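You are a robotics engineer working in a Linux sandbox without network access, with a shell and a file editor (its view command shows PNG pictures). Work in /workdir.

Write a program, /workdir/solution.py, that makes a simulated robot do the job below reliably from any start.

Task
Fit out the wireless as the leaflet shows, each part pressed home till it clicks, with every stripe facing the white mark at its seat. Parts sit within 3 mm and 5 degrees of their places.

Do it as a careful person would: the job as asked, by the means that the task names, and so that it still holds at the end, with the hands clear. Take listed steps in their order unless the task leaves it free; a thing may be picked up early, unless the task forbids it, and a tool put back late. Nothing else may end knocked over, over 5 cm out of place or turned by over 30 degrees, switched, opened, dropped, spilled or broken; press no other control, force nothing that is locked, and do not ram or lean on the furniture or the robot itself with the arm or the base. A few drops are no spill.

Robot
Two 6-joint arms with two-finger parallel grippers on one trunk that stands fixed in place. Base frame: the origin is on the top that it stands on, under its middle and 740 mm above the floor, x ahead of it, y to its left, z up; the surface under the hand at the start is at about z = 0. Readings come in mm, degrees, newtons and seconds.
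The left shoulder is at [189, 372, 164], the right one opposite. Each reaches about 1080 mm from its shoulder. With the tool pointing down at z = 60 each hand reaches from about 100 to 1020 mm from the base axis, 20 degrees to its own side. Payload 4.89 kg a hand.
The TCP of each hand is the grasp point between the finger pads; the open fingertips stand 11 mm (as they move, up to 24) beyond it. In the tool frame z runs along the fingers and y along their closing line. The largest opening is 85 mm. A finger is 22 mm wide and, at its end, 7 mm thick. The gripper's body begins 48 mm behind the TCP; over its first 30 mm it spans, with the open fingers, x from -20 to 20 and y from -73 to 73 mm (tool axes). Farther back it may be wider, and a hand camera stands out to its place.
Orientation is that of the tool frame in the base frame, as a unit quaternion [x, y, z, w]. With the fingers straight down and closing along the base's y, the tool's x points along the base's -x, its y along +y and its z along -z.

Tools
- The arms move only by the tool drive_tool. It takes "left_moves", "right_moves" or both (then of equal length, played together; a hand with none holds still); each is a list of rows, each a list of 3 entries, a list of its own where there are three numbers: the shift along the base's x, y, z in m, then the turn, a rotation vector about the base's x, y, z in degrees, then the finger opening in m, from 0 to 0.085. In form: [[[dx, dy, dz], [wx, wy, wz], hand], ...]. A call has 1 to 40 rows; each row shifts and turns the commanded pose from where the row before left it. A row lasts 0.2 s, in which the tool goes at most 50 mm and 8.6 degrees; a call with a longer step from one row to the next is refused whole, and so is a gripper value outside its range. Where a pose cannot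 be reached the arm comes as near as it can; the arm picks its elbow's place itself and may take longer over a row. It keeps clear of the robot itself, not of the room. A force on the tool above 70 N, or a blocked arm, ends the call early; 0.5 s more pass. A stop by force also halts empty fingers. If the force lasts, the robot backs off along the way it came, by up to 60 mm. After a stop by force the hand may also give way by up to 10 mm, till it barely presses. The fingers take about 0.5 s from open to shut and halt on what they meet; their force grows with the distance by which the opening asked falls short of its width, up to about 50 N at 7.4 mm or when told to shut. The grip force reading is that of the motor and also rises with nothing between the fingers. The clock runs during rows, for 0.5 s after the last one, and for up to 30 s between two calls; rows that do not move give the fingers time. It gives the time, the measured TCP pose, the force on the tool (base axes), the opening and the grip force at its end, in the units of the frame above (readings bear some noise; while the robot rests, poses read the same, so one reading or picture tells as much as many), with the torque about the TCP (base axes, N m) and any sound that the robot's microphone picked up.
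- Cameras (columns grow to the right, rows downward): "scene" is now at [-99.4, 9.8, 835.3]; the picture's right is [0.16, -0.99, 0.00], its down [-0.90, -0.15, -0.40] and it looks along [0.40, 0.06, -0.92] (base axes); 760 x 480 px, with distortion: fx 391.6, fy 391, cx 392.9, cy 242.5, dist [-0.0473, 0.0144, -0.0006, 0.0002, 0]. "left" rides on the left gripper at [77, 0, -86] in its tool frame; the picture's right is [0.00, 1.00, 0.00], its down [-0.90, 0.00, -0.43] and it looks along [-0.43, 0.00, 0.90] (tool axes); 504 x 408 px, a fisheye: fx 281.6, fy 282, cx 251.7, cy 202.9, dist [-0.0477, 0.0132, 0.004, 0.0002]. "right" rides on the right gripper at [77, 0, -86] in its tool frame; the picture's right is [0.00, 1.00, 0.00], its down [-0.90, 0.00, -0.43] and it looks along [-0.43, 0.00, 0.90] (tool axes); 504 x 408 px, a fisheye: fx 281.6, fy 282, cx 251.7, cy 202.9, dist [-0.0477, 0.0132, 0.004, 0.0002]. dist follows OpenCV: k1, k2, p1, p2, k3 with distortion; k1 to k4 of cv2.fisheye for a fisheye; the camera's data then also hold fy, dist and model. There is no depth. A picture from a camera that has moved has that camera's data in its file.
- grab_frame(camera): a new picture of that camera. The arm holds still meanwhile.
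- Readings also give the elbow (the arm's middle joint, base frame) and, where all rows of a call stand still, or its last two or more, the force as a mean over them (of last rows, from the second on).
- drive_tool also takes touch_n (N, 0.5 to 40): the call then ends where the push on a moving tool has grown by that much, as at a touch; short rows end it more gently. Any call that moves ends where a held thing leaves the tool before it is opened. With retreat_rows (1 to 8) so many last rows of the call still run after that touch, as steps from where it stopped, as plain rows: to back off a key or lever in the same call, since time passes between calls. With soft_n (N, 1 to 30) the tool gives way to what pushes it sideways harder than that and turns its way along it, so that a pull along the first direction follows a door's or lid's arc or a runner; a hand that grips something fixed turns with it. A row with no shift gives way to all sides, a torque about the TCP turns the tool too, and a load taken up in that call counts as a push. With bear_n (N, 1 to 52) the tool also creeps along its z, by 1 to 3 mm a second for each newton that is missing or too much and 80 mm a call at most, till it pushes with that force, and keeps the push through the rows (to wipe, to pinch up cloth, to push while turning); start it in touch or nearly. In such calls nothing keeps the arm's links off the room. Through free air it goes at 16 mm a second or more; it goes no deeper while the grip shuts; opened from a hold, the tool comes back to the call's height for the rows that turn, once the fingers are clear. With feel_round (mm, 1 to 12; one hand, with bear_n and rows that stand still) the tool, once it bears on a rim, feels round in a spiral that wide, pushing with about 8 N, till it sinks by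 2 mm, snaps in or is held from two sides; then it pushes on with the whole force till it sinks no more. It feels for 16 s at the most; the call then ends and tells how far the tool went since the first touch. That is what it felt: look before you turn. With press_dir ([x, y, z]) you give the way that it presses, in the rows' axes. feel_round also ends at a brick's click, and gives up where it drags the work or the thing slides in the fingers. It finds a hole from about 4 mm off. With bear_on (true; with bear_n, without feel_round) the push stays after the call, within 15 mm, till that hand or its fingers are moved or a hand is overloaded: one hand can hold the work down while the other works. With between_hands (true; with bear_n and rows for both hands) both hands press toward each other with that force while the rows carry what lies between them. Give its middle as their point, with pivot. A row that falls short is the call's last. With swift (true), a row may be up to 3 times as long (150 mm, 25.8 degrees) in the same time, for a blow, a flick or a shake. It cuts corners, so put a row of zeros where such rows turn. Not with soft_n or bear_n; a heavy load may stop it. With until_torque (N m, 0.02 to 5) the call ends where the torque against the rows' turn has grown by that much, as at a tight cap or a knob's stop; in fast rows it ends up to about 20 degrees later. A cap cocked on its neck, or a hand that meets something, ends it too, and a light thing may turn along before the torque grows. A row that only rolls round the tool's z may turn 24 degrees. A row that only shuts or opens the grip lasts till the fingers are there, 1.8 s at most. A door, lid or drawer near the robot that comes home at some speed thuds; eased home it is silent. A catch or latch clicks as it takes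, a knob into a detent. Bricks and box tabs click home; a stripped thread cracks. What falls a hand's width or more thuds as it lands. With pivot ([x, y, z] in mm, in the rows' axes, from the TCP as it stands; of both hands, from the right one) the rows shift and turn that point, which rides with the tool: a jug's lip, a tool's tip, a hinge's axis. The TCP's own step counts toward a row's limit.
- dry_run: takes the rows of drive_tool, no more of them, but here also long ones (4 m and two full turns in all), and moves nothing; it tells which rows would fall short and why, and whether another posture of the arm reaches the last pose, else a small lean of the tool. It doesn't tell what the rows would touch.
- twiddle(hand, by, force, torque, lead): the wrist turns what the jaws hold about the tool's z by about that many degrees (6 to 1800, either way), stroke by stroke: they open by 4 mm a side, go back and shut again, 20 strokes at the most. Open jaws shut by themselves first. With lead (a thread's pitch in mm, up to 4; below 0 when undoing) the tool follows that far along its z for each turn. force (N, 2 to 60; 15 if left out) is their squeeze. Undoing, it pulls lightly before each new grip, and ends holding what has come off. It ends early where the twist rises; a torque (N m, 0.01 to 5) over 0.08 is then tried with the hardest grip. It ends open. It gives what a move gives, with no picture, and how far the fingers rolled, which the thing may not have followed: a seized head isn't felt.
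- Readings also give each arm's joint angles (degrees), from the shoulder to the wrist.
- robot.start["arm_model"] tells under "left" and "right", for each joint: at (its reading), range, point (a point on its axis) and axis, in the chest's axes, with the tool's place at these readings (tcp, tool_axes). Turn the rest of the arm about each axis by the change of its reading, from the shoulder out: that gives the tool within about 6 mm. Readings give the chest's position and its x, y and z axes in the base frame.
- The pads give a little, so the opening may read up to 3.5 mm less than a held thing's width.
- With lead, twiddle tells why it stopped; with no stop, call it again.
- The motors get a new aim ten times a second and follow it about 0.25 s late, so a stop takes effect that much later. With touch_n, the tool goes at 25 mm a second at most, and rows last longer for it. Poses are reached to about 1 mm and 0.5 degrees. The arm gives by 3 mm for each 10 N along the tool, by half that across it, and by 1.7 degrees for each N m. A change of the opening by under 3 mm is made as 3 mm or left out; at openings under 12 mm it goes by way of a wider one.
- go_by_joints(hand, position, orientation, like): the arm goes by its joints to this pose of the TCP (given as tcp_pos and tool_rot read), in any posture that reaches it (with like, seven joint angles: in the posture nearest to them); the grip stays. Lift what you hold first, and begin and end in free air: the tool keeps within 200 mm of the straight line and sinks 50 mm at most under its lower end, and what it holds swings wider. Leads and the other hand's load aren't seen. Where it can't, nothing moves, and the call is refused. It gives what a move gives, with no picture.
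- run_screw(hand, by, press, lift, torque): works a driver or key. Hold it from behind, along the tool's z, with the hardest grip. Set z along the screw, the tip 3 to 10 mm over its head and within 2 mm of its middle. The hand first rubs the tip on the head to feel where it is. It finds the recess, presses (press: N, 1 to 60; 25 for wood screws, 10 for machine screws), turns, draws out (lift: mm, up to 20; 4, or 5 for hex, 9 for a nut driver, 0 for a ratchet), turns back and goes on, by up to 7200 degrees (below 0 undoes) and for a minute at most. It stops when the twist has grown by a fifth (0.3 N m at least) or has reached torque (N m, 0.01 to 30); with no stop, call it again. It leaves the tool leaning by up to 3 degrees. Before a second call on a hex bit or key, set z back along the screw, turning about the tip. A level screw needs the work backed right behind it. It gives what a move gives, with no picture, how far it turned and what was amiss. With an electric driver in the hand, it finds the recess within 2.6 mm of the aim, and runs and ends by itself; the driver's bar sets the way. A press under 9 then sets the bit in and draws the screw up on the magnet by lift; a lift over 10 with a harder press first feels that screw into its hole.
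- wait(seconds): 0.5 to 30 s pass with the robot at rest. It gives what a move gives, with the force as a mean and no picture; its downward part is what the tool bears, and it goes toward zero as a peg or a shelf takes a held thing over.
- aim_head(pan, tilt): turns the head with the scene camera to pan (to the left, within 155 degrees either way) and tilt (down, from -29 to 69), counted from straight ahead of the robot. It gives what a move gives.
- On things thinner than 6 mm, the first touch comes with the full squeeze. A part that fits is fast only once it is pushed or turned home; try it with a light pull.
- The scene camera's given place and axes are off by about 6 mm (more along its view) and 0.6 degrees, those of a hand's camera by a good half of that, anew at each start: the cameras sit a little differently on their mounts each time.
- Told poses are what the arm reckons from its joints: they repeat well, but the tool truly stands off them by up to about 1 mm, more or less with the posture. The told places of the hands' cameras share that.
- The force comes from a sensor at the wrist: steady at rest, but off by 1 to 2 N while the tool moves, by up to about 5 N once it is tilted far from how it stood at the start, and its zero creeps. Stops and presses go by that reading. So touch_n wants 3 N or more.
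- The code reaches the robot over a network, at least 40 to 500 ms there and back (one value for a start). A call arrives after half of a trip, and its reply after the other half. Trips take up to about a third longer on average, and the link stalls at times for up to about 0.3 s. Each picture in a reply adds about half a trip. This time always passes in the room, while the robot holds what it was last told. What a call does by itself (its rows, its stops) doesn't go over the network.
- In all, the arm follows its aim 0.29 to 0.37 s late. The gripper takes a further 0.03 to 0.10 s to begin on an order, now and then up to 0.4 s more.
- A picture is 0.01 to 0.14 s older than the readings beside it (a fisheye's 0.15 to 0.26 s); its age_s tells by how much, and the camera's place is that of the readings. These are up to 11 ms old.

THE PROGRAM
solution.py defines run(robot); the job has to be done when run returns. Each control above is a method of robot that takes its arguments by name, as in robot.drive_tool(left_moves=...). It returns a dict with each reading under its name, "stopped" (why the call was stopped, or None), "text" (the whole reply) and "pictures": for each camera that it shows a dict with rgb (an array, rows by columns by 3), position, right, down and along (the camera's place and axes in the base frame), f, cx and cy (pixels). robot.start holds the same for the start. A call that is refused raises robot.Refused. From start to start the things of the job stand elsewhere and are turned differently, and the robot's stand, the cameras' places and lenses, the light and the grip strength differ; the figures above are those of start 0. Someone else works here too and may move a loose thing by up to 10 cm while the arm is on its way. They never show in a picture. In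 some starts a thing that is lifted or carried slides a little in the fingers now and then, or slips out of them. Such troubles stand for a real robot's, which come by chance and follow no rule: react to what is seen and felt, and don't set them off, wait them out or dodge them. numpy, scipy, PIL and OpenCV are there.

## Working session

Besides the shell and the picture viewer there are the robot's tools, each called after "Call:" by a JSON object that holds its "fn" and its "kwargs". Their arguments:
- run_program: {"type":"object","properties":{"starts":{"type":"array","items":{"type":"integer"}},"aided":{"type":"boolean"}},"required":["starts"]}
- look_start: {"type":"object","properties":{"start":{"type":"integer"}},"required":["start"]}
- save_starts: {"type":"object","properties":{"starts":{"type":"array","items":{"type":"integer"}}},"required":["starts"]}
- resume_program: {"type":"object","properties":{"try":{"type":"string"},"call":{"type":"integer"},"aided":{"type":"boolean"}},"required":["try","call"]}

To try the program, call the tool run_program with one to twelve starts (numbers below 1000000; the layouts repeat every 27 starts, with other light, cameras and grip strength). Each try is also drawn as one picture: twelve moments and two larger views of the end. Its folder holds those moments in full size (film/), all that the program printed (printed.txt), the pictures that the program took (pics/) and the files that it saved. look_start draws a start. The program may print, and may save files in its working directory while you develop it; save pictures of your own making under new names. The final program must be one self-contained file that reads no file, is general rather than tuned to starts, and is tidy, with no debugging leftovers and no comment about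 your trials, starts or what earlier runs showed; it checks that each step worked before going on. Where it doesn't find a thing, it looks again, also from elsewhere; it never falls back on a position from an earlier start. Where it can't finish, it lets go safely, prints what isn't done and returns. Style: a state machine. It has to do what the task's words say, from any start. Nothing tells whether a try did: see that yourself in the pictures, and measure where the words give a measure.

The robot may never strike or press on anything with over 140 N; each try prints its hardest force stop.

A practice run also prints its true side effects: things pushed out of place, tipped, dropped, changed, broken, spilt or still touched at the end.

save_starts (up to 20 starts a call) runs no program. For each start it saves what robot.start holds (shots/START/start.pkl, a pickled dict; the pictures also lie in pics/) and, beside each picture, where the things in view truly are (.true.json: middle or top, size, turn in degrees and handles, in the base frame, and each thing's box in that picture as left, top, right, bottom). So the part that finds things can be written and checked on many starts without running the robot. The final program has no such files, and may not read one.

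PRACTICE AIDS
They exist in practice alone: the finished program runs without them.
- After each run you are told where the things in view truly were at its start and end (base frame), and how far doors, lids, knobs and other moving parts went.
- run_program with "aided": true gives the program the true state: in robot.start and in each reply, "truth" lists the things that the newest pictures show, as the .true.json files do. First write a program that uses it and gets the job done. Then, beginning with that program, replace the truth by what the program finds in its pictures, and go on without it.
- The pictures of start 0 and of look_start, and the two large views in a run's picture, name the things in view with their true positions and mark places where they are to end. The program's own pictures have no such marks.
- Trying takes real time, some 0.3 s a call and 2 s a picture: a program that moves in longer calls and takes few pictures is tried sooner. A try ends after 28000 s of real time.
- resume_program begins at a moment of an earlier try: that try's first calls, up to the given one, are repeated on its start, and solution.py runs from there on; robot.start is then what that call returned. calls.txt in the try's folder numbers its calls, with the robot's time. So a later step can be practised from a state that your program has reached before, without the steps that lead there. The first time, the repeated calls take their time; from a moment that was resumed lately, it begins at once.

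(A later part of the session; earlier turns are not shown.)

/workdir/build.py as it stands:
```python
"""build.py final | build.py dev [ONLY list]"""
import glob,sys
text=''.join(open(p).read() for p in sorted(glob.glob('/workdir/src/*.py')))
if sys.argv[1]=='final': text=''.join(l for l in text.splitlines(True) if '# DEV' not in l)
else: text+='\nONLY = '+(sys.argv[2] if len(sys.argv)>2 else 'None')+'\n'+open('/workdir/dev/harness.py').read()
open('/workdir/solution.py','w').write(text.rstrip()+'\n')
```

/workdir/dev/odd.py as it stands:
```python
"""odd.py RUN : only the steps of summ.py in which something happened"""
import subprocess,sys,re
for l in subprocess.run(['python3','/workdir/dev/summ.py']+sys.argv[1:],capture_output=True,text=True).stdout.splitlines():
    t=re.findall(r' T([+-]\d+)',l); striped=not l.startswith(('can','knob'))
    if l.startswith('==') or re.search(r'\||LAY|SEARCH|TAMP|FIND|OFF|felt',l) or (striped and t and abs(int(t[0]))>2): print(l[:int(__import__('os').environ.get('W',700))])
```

```bash
cd /workdir && ls dev/force.py; python3 build.py dev
```

```text
ls: cannot access 'dev/force.py': No such file or directory
```

Call:
{"fn": "run_program", "kwargs": {"starts": [148,155,156,157,158,159,160,161], "aided": true}}

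```text
start 148: the program ran to its end; ended at 1289 s after 594 calls; force stops 0; side effects: none; picture: runs/042_start148/film.png
truly, at the start (base frame, mm): wireless case middle [336.0, -65.0, 33.0], turned -90.0 degrees; red valve middle [392.0, 320.0, 15.0], turned -157.0 degrees; gold valve middle [165.0, 34.0, 15.0], turned -117.0 degrees; grey valve middle [454.0, 266.0, 18.0], turned 58.0 degrees; clear valve middle [495.0, -494.0, 19.0], turned 154.0 degrees; blue valve middle [248.0, -519.0, 17.0], turned 91.0 degrees; green coil middle [342.0, 199.0, 15.0], turned -76.0 degrees; screening can middle [407.0, 148.0, 22.0], turned 96.0 degrees; orange coil middle [347.0, -546.0, 15.0], turned 163.0 degrees; screening can middle [150.0, -122.0, 22.0], turned 86.0 degrees; fluted knob middle [474.0, 57.0, 9.0], turned 155.0 degrees; fluted knob middle [445.0, -300.0, 9.0], turned 103.0 degrees; tuning dial middle [380.0, -307.0, 11.0], turned -157.0 degrees; wireless leaflet middle [630.0, -48.0, 133.0], turned -91.0 degrees; coffer lid middle [645.0, -525.0, 59.0], turned to -0.0 degrees (shut 0.0, open 100.0); spares coffer middle [646.0, -525.0, 28.0], turned -84.0 degrees
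truly, at the end (base frame, mm): wireless case middle [336.0, -65.0, 33.0], turned -90.0 degrees; red valve middle [388.0, 55.0, 97.0], turned -91.0 degrees; gold valve middle [388.0, -5.0, 101.0], turned -90.0 degrees; grey valve middle [388.0, -65.0, 104.0], turned -90.0 degrees; clear valve middle [388.0, -125.0, 107.0], turned -90.0 degrees; blue valve middle [388.0, -185.0, 102.0], turned -91.0 degrees; screening can middle [296.0, 55.0, 88.0], turned -60.0 degrees; orange coil middle [296.0, -185.0, 84.0], turned -90.0 degrees; screening can middle [296.0, -185.0, 88.0], turned -40.0 degrees; fluted knob middle [291.0, -5.0, 63.0], turned 109.0 degrees; fluted knob middle [291.0, -125.0, 63.0], turned 100.0 degrees; tuning dial middle [296.0, -65.0, 65.0], turned -91.0 degrees; wireless leaflet middle [630.0, -48.0, 133.0], turned -91.0 degrees
truly, parts that move: coffer lid turns from 0 (shut) to 100 (open) degrees: -0 at the start, -0 to -0 on the way, -0 at the end
end 1289.0 cpu 52 MB 253

start 155: the program ran to its end; ended at 1341 s after 611 calls; force stops 0; side effects: none; picture: runs/042_start155/film.png
truly, at the start (base frame, mm): wireless case middle [347.0, -155.0, 33.0], turned -87.0 degrees; red valve middle [160.0, 272.0, 15.0], turned -72.0 degrees; gold valve middle [173.0, -35.0, 15.0], turned -125.0 degrees; grey valve middle [182.0, 144.0, 18.0], turned 143.0 degrees; clear valve middle [382.0, -553.0, 19.0], turned 17.0 degrees; blue valve middle [324.0, -378.0, 17.0], turned 19.0 degrees; green coil middle [185.0, -226.0, 15.0], turned -150.0 degrees; screening can middle [205.0, 321.0, 22.0], turned -40.0 degrees; orange coil middle [499.0, -458.0, 15.0], turned -38.0 degrees; screening can middle [419.0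, -453.0, 22.0], turned 65.0 degrees; fluted knob middle [176.0, 65.0, 9.0], turned -110.0 degrees; fluted knob middle [212.0, -622.0, 9.0], turned 128.0 degrees; tuning dial middle [416.0, -375.0, 11.0], turned -177.0 degrees; wireless leaflet middle [579.0, -128.0, 133.0], turned -86.0 degrees; long valve rack middle [266.0, 150.0, 11.0], turned -90.0 degrees
truly, at the end (base frame, mm): wireless case middle [347.0, -156.0, 33.0], turned -87.0 degrees; red valve middle [392.0, -33.0, 97.0], turned -86.0 degrees; gold valve middle [395.0, -93.0, 101.0], turned -86.0 degrees; grey valve middle [399.0, -153.0, 104.0], turned -87.0 degrees; clear valve middle [402.0, -213.0, 107.0], turned -87.0 degrees; blue valve middle [406.0, -273.0, 102.0], turned -86.0 degrees; screening can middle [300.0, -38.0, 88.0], turned -6.0 degrees; screening can middle [314.0, -278.0, 88.0], turned -27.0 degrees; fluted knob middle [298.0, -98.0, 63.0], turned -90.0 degrees; fluted knob middle [305.0, -218.0, 63.0], turned 72.0 degrees; tuning dial middle [307.0, -158.0, 65.0], turned -86.0 degrees; wireless leaflet middle [579.0, -128.0, 133.0], turned -86.0 degrees; short valve rack middle [266.0, -465.0, 11.0], turned -90.0 degrees
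truly, parts that move: coffer lid turns from 0 (shut) to 100 (open) degrees: -0 at the start, -0 to -0 on the way, -0 at the end
end 1340.6 cpu 57 MB 235

start 156: the program ran to its end; ended at 1370 s after 675 calls; force stops 0; side effects: none; picture: runs/042_start156/film.png
truly, at the start (base frame, mm): wireless case middle [346.0, -28.0, 33.0], turned 88.0 degrees; red valve middle [331.0, 407.0, 15.0], turned 11.0 degrees; gold valve middle [441.0, 238.0, 15.0], turned -98.0 degrees; grey valve middle [199.0, 390.0, 18.0], turned -157.0 degrees; clear valve middle [371.0, -285.0, 19.0], turned 173.0 degrees; blue valve middle [190.0, -75.0, 17.0], turned 164.0 degrees; green coil middle [482.0, 111.0, 15.0], turned 170.0 degrees; screening can middle [134.0, 138.0, 22.0], turned 0.0 degrees; orange coil middle [125.0, -184.0, 15.0], turned -119.0 degrees; screening can middle [495.0, -282.0, 22.0], turned 128.0 degrees; fluted knob middle [419.0, 319.0, 9.0], turned 153.0 degrees; fluted knob middle [490.0, -56.0, 9.0], turned -58.0 degrees; tuning dial middle [401.0, -467.0, 11.0], turned -29.0 degrees; wireless leaflet middle [630.0, -8.0, 133.0], turned -90.0 degrees; coffer lid middle [645.0, -475.0, 59.0], turned to -0.0 degrees (shut 0.0, open 100.0); short valve rack middle [266.0, -315.0, 11.0], turned -90.0 degrees
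truly, at the end (base frame, mm): wireless case middle [346.0, -28.0, 33.0], turned 88.0 degrees; red valve middle [290.0, -146.0, 97.0], turned 88.0 degrees; gold valve middle [292.0, -86.0, 101.0], turned 89.0 degrees; grey valve middle [294.0, -26.0, 104.0], turned 88.0 degrees; clear valve middle [295.0, 34.0, 107.0], turned 89.0 degrees; blue valve middle [297.0, 94.0, 102.0], turned 88.0 degrees; screening can middle [389.0, 91.0, 88.0], turned -163.0 degrees; screening can middle [382.0, -149.0, 88.0], turned 159.0 degrees; fluted knob middle [392.0, 31.0, 63.0], turned 109.0 degrees; fluted knob middle [389.0, -89.0, 63.0], turned -93.0 degrees; tuning dial middle [386.0, -29.0, 65.0], turned 89.0 degrees; short valve rack middle [266.0, -315.0, 11.0], turned -90.0 degrees; wireless leaflet middle [630.0, -8.0, 133.0], turned -90.0 degrees
truly, parts that move: coffer lid turns from 0 (shut) to 100 (open) degrees: -0 at the start, -0 to -0 on the way, -0 at the end
end 1369.7 cpu 63 MB 251

start 157: the program ran to its end; ended at 1655 s after 677 calls; force stops 0; side effects: none; picture: runs/042_start157/film.png
truly, at the start (base frame, mm): wireless case middle [316.0, 80.0, 33.0], turned -175.0 degrees; red valve middle [486.0, 281.0, 15.0], turned 43.0 degrees; gold valve middle [246.0, 526.0, 15.0], turned -160.0 degrees; grey valve middle [344.0, 273.0, 18.0], turned -6.0 degrees; clear valve middle [451.0, -178.0, 19.0], turned 147.0 degrees; blue valve middle [259.0, -397.0, 17.0], turned -57.0 degrees; green coil middle [428.0, 310.0, 15.0], turned 179.0 degrees; screening can middle [81.0, 156.0, 22.0], turned 123.0 degrees; orange coil middle [374.0, -225.0, 15.0], turned 49.0 degrees; screening can middle [308.0, -87.0, 22.0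], turned -146.0 degrees; fluted knob middle [355.0, 357.0, 9.0], turned 96.0 degrees; fluted knob middle [369.0, -306.0, 9.0], turned 7.0 degrees; tuning dial middle [493.0, -293.0, 11.0], turned 0.0 degrees; wireless leaflet middle [625.0, 35.0, 133.0], turned -90.0 degrees; coffer lid middle [645.0, -425.0, 59.0], turned to -0.0 degrees (shut 0.0, open 100.0); spares coffer middle [646.0, -425.0, 28.0], turned -84.0 degrees
truly, at the end (base frame, mm): wireless case middle [316.0, 81.0, 33.0], turned -175.0 degrees; red valve middle [440.0, 39.0, 97.0], turned -174.0 degrees; gold valve middle [380.0, 34.0, 101.0], turned -175.0 degrees; grey valve middle [320.0, 29.0, 104.0], turned -175.0 degrees; clear valve middle [261.0, 24.0, 107.0], turned -174.0 degrees; blue valve middle [201.0, 19.0, 102.0], turned -176.0 degrees; screening can middle [193.0, 111.0, 88.0], turned -6.0 degrees; orange coil middle [193.0, 111.0, 84.0], turned -175.0 degrees; screening can middle [432.0, 131.0, 88.0], turned -175.0 degrees; fluted knob middle [372.0, 131.0, 63.0], turned 87.0 degrees; fluted knob middle [252.0, 121.0, 63.0], turned 54.0 degrees; tuning dial middle [313.0, 121.0, 65.0], turned -176.0 degrees; long valve rack middle [266.0, 350.0, 11.0], turned -90.0 degrees; wireless leaflet middle [625.0, 35.0, 133.0], turned -90.0 degrees
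truly, parts that move: coffer lid turns from 0 (shut) to 100 (open) degrees: -0 at the start, -0 to -0 on the way, -0 at the end
end 1654.6 cpu 69 MB 247

start 158: the program ran to its end; ended at 1134 s after 577 calls; force stops 0; side effects: none; picture: runs/042_start158/film.png
truly, at the start (base frame, mm): wireless case middle [254.0, 33.0, 33.0], turned -180.0 degrees; red valve middle [461.0, 174.0, 15.0], turned -73.0 degrees; gold valve middle [217.0, 397.0, 15.0], turned 28.0 degrees; grey valve middle [337.0, 394.0, 18.0], turned 14.0 degrees; clear valve middle [138.0, -212.0, 19.0], turned 29.0 degrees; blue valve middle [240.0, -160.0, 17.0], turned 73.0 degrees; green coil middle [206.0, 225.0, 15.0], turned 75.0 degrees; screening can middle [437.0, 388.0, 22.0], turned 179.0 degrees; orange coil middle [481.0, -278.0, 15.0], turned 97.0 degrees; screening can middle [367.0, -222.0, 22.0], turned 0.0 degrees; fluted knob middle [557.0, 243.0, 9.0], turned -110.0 degrees; fluted knob middle [471.0, -120.0, 9.0], turned 82.0 degrees; tuning dial middle [451.0, -210.0, 11.0], turned -92.0 degrees; wireless leaflet middle [625.0, -15.0, 133.0], turned -90.0 degrees; coffer lid middle [645.0, -475.0, 59.0], turned to -0.0 degrees (shut 0.0, open 100.0); long valve rack middle [309.0, 283.0, 11.0], turned -72.0 degrees
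truly, at the end (base frame, mm): wireless case middle [254.0, 34.0, 33.0], turned -180.0 degrees; red valve middle [374.0, -18.0, 97.0], turned -179.0 degrees; gold valve middle [314.0, -18.0, 101.0], turned 179.0 degrees; grey valve middle [254.0, -18.0, 104.0], turned -179.0 degrees; clear valve middle [194.0, -19.0, 107.0], turned -180.0 degrees; blue valve middle [134.0, -19.0, 102.0], turned -179.0 degrees; screening can middle [133.0, 73.0, 88.0], turned -69.0 degrees; screening can middle [373.0, 74.0, 88.0], turned 1.0 degrees; fluted knob middle [193.0, 78.0, 63.0], turned -158.0 degrees; fluted knob middle [313.0, 79.0, 63.0], turned 107.0 degrees; tuning dial middle [253.0, 74.0, 65.0], turned 180.0 degrees; wireless leaflet middle [625.0, -15.0, 133.0], turned -90.0 degrees; long valve rack middle [309.0, 283.0, 11.0], turned -72.0 degrees
truly, parts that move: coffer lid turns from 0 (shut) to 100 (open) degrees: -0 at the start, -0 to -0 on the way, -0 at the end
end 1134.3 cpu 49 MB 249

start 159: the program ran to its end; ended at 1278 s after 577 calls; force stops 0; side effects: none; picture: runs/042_start159/film.png
truly, at the start (base frame, mm): wireless case middle [212.0, -59.0, 33.0], turned -89.0 degrees; red valve middle [262.0, 345.0, 15.0], turned 149.0 degrees; gold valve middle [204.0, 201.0, 19.0], turned 160.0 degrees; grey valve middle [235.0, 275.0, 18.0], turned 107.0 degrees; clear valve middle [280.0, -513.0, 19.0], turned -46.0 degrees; blue valve middle [377.0, -535.0, 17.0], turned 11.0 degrees; green coil middle [463.0, -19.0, 15.0], turned -63.0 degrees; screening can middle [482.0, 331.0, 22.0], turned -68.0 degrees; orange coil middle [442.0, -205.0, 15.0], turned -87.0 degrees; screening can middle [399.0, -302.0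, 22.0], turned -13.0 degrees; fluted knob middle [487.0, 184.0, 9.0], turned -91.0 degrees; fluted knob middle [359.0, -172.0, 9.0], turned 72.0 degrees; tuning dial middle [433.0, -125.0, 11.0], turned -95.0 degrees; wireless leaflet middle [625.0, -65.0, 133.0], turned -90.0 degrees; short valve rack middle [266.0, -365.0, 11.0], turned -90.0 degrees; coffer lid middle [645.0, -525.0, 59.0], turned to -0.0 degrees (shut 0.0, open 100.0)
truly, at the end (base frame, mm): wireless case middle [211.0, -59.0, 33.0], turned -89.0 degrees; red valve middle [260.0, 62.0, 97.0], turned -88.0 degrees; gold valve middle [262.0, 2.0, 101.0], turned -89.0 degrees; grey valve middle [263.0, -58.0, 104.0], turned -89.0 degrees; clear valve middle [264.0, -118.0, 107.0], turned -89.0 degrees; blue valve middle [266.0, -178.0, 102.0], turned -90.0 degrees; screening can middle [168.0, 60.0, 88.0], turned -148.0 degrees; screening can middle [174.0, -180.0, 88.0], turned 82.0 degrees; fluted knob middle [167.0, -120.0, 63.0], turned -141.0 degrees; fluted knob middle [165.0, 0.0, 63.0], turned 95.0 degrees; tuning dial middle [171.0, -60.0, 65.0], turned -90.0 degrees
truly, parts that move: coffer lid turns from 0 (shut) to 100 (open) degrees: -0 at the start, -0 to -0 on the way, -0 at the end
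end 1277.5 cpu 57 MB 250

start 160: the program ran to its end; ended at 1168 s after 592 calls; force stops 0; side effects: none; picture: runs/042_start160/film.png
truly, at the start (base frame, mm): wireless case middle [331.0, 64.0, 33.0], turned -90.0 degrees; red valve middle [310.0, 461.0, 15.0], turned -149.0 degrees; gold valve middle [187.0, 48.0, 15.0], turned -21.0 degrees; grey valve middle [244.0, 401.0, 18.0], turned -48.0 degrees; clear valve middle [464.0, -178.0, 19.0], turned 171.0 degrees; blue valve middle [404.0, -396.0, 17.0], turned -123.0 degrees; green coil middle [149.0, 190.0, 15.0], turned -30.0 degrees; screening can middle [353.0, 374.0, 22.0], turned 148.0 degrees; orange coil middle [479.0, 11.0, 15.0], turned -161.0 degrees; fluted knob middle [362.0, 497.0, 9.0], turned -5.0 degrees; fluted knob middle [566.0, -179.0, 9.0], turned 152.0 degrees; tuning dial middle [364.0, -218.0, 11.0], turned -54.0 degrees; wireless leaflet middle [625.0, 85.0, 133.0], turned -90.0 degrees; coffer lid middle [645.0, -375.0, 59.0], turned to -0.0 degrees (shut 0.0, open 100.0); spares coffer middle [646.0, -375.0, 28.0], turned -84.0 degrees; short valve rack middle [266.0, -215.0, 11.0], turned -90.0 degrees
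truly, at the end (base frame, mm): wireless case middle [331.0, 65.0, 33.0], turned -90.0 degrees; red valve middle [382.0, 185.0, 97.0], turned -89.0 degrees; gold valve middle [383.0, 125.0, 101.0], turned -89.0 degrees; grey valve middle [383.0, 65.0, 104.0], turned -90.0 degrees; clear valve middle [383.0, 5.0, 107.0], turned -90.0 degrees; blue valve middle [384.0, -55.0, 102.0], turned -88.0 degrees; screening can middle [290.0, 184.0, 88.0], turned -149.0 degrees; screening can middle [292.0, -56.0, 88.0], turned -28.0 degrees; fluted knob middle [286.0, 124.0, 63.0], turned -75.0 degrees; fluted knob middle [286.0, 4.0, 63.0], turned 165.0 degrees; tuning dial middle [291.0, 64.0, 65.0], turned -90.0 degrees; short valve rack middle [266.0, -215.0, 11.0], turned -90.0 degrees; wireless leaflet middle [625.0, 85.0, 133.0], turned -90.0 degrees
truly, parts that move: coffer lid turns from 0 (shut) to 100 (open) degrees: -0 at the start, -0 to -0 on the way, -0 at the end
end 1168.1 cpu 56 MB 242

start 161: the program ran to its end; ended at 1324 s after 589 calls; force stops 0; side effects: none; picture: runs/042_start161/film.png
truly, at the start (base frame, mm): wireless case middle [344.0, -156.0, 33.0], turned -93.0 degrees; red valve middle [171.0, -110.0, 15.0], turned 3.0 degrees; gold valve middle [364.0, 84.0, 15.0], turned 176.0 degrees; grey valve middle [86.0, 204.0, 18.0], turned 58.0 degrees; clear valve middle [353.0, -379.0, 19.0], turned 62.0 degrees; blue valve middle [213.0, -348.0, 17.0], turned 132.0 degrees; green coil middle [346.0, 222.0, 15.0], turned 148.0 degrees; screening can middle [461.0, 217.0, 22.0], turned -110.0 degrees; orange coil middle [453.0, -471.0, 15.0], turned -36.0 degrees; screening can middle [227.0, -645.0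, 22.0], turned 168.0 degrees; fluted knob middle [450.0, 93.0, 9.0], turned 169.0 degrees; fluted knob middle [175.0, -254.0, 9.0], turned -72.0 degrees; tuning dial middle [434.0, -566.0, 11.0], turned 119.0 degrees; wireless leaflet middle [602.0, -113.0, 133.0], turned -95.0 degrees; short valve rack middle [259.0, -453.0, 11.0], turned -93.0 degrees; long valve rack middle [163.0, 137.0, 11.0], turned -103.0 degrees
truly, at the end (base frame, mm): wireless case middle [344.0, -157.0, 33.0], turned -93.0 degrees; red valve middle [401.0, -39.0, 97.0], turned -94.0 degrees; gold valve middle [399.0, -99.0, 101.0], turned -93.0 degrees; grey valve middle [396.0, -159.0, 104.0], turned -93.0 degrees; clear valve middle [393.0, -219.0, 107.0], turned -93.0 degrees; blue valve middle [390.0, -279.0, 102.0], turned -93.0 degrees; screening can middle [310.0, -35.0, 88.0], turned 7.0 degrees; screening can middle [298.0, -274.0, 88.0], turned 87.0 degrees; fluted knob middle [296.0, -214.0, 63.0], turned 140.0 degrees; fluted knob middle [302.0, -94.0, 63.0], turned -99.0 degrees; tuning dial middle [304.0, -155.0, 65.0], turned -94.0 degrees; wireless leaflet middle [602.0, -113.0, 133.0], turned -95.0 degrees; short valve rack middle [259.0, -453.0, 11.0], turned -93.0 degrees
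truly, parts that move: coffer lid turns from 0 (shut) to 100 (open) degrees: -0 at the start, -0 to -0 on the way, -0 at the end
end 1323.4 cpu 51 MB 238
```

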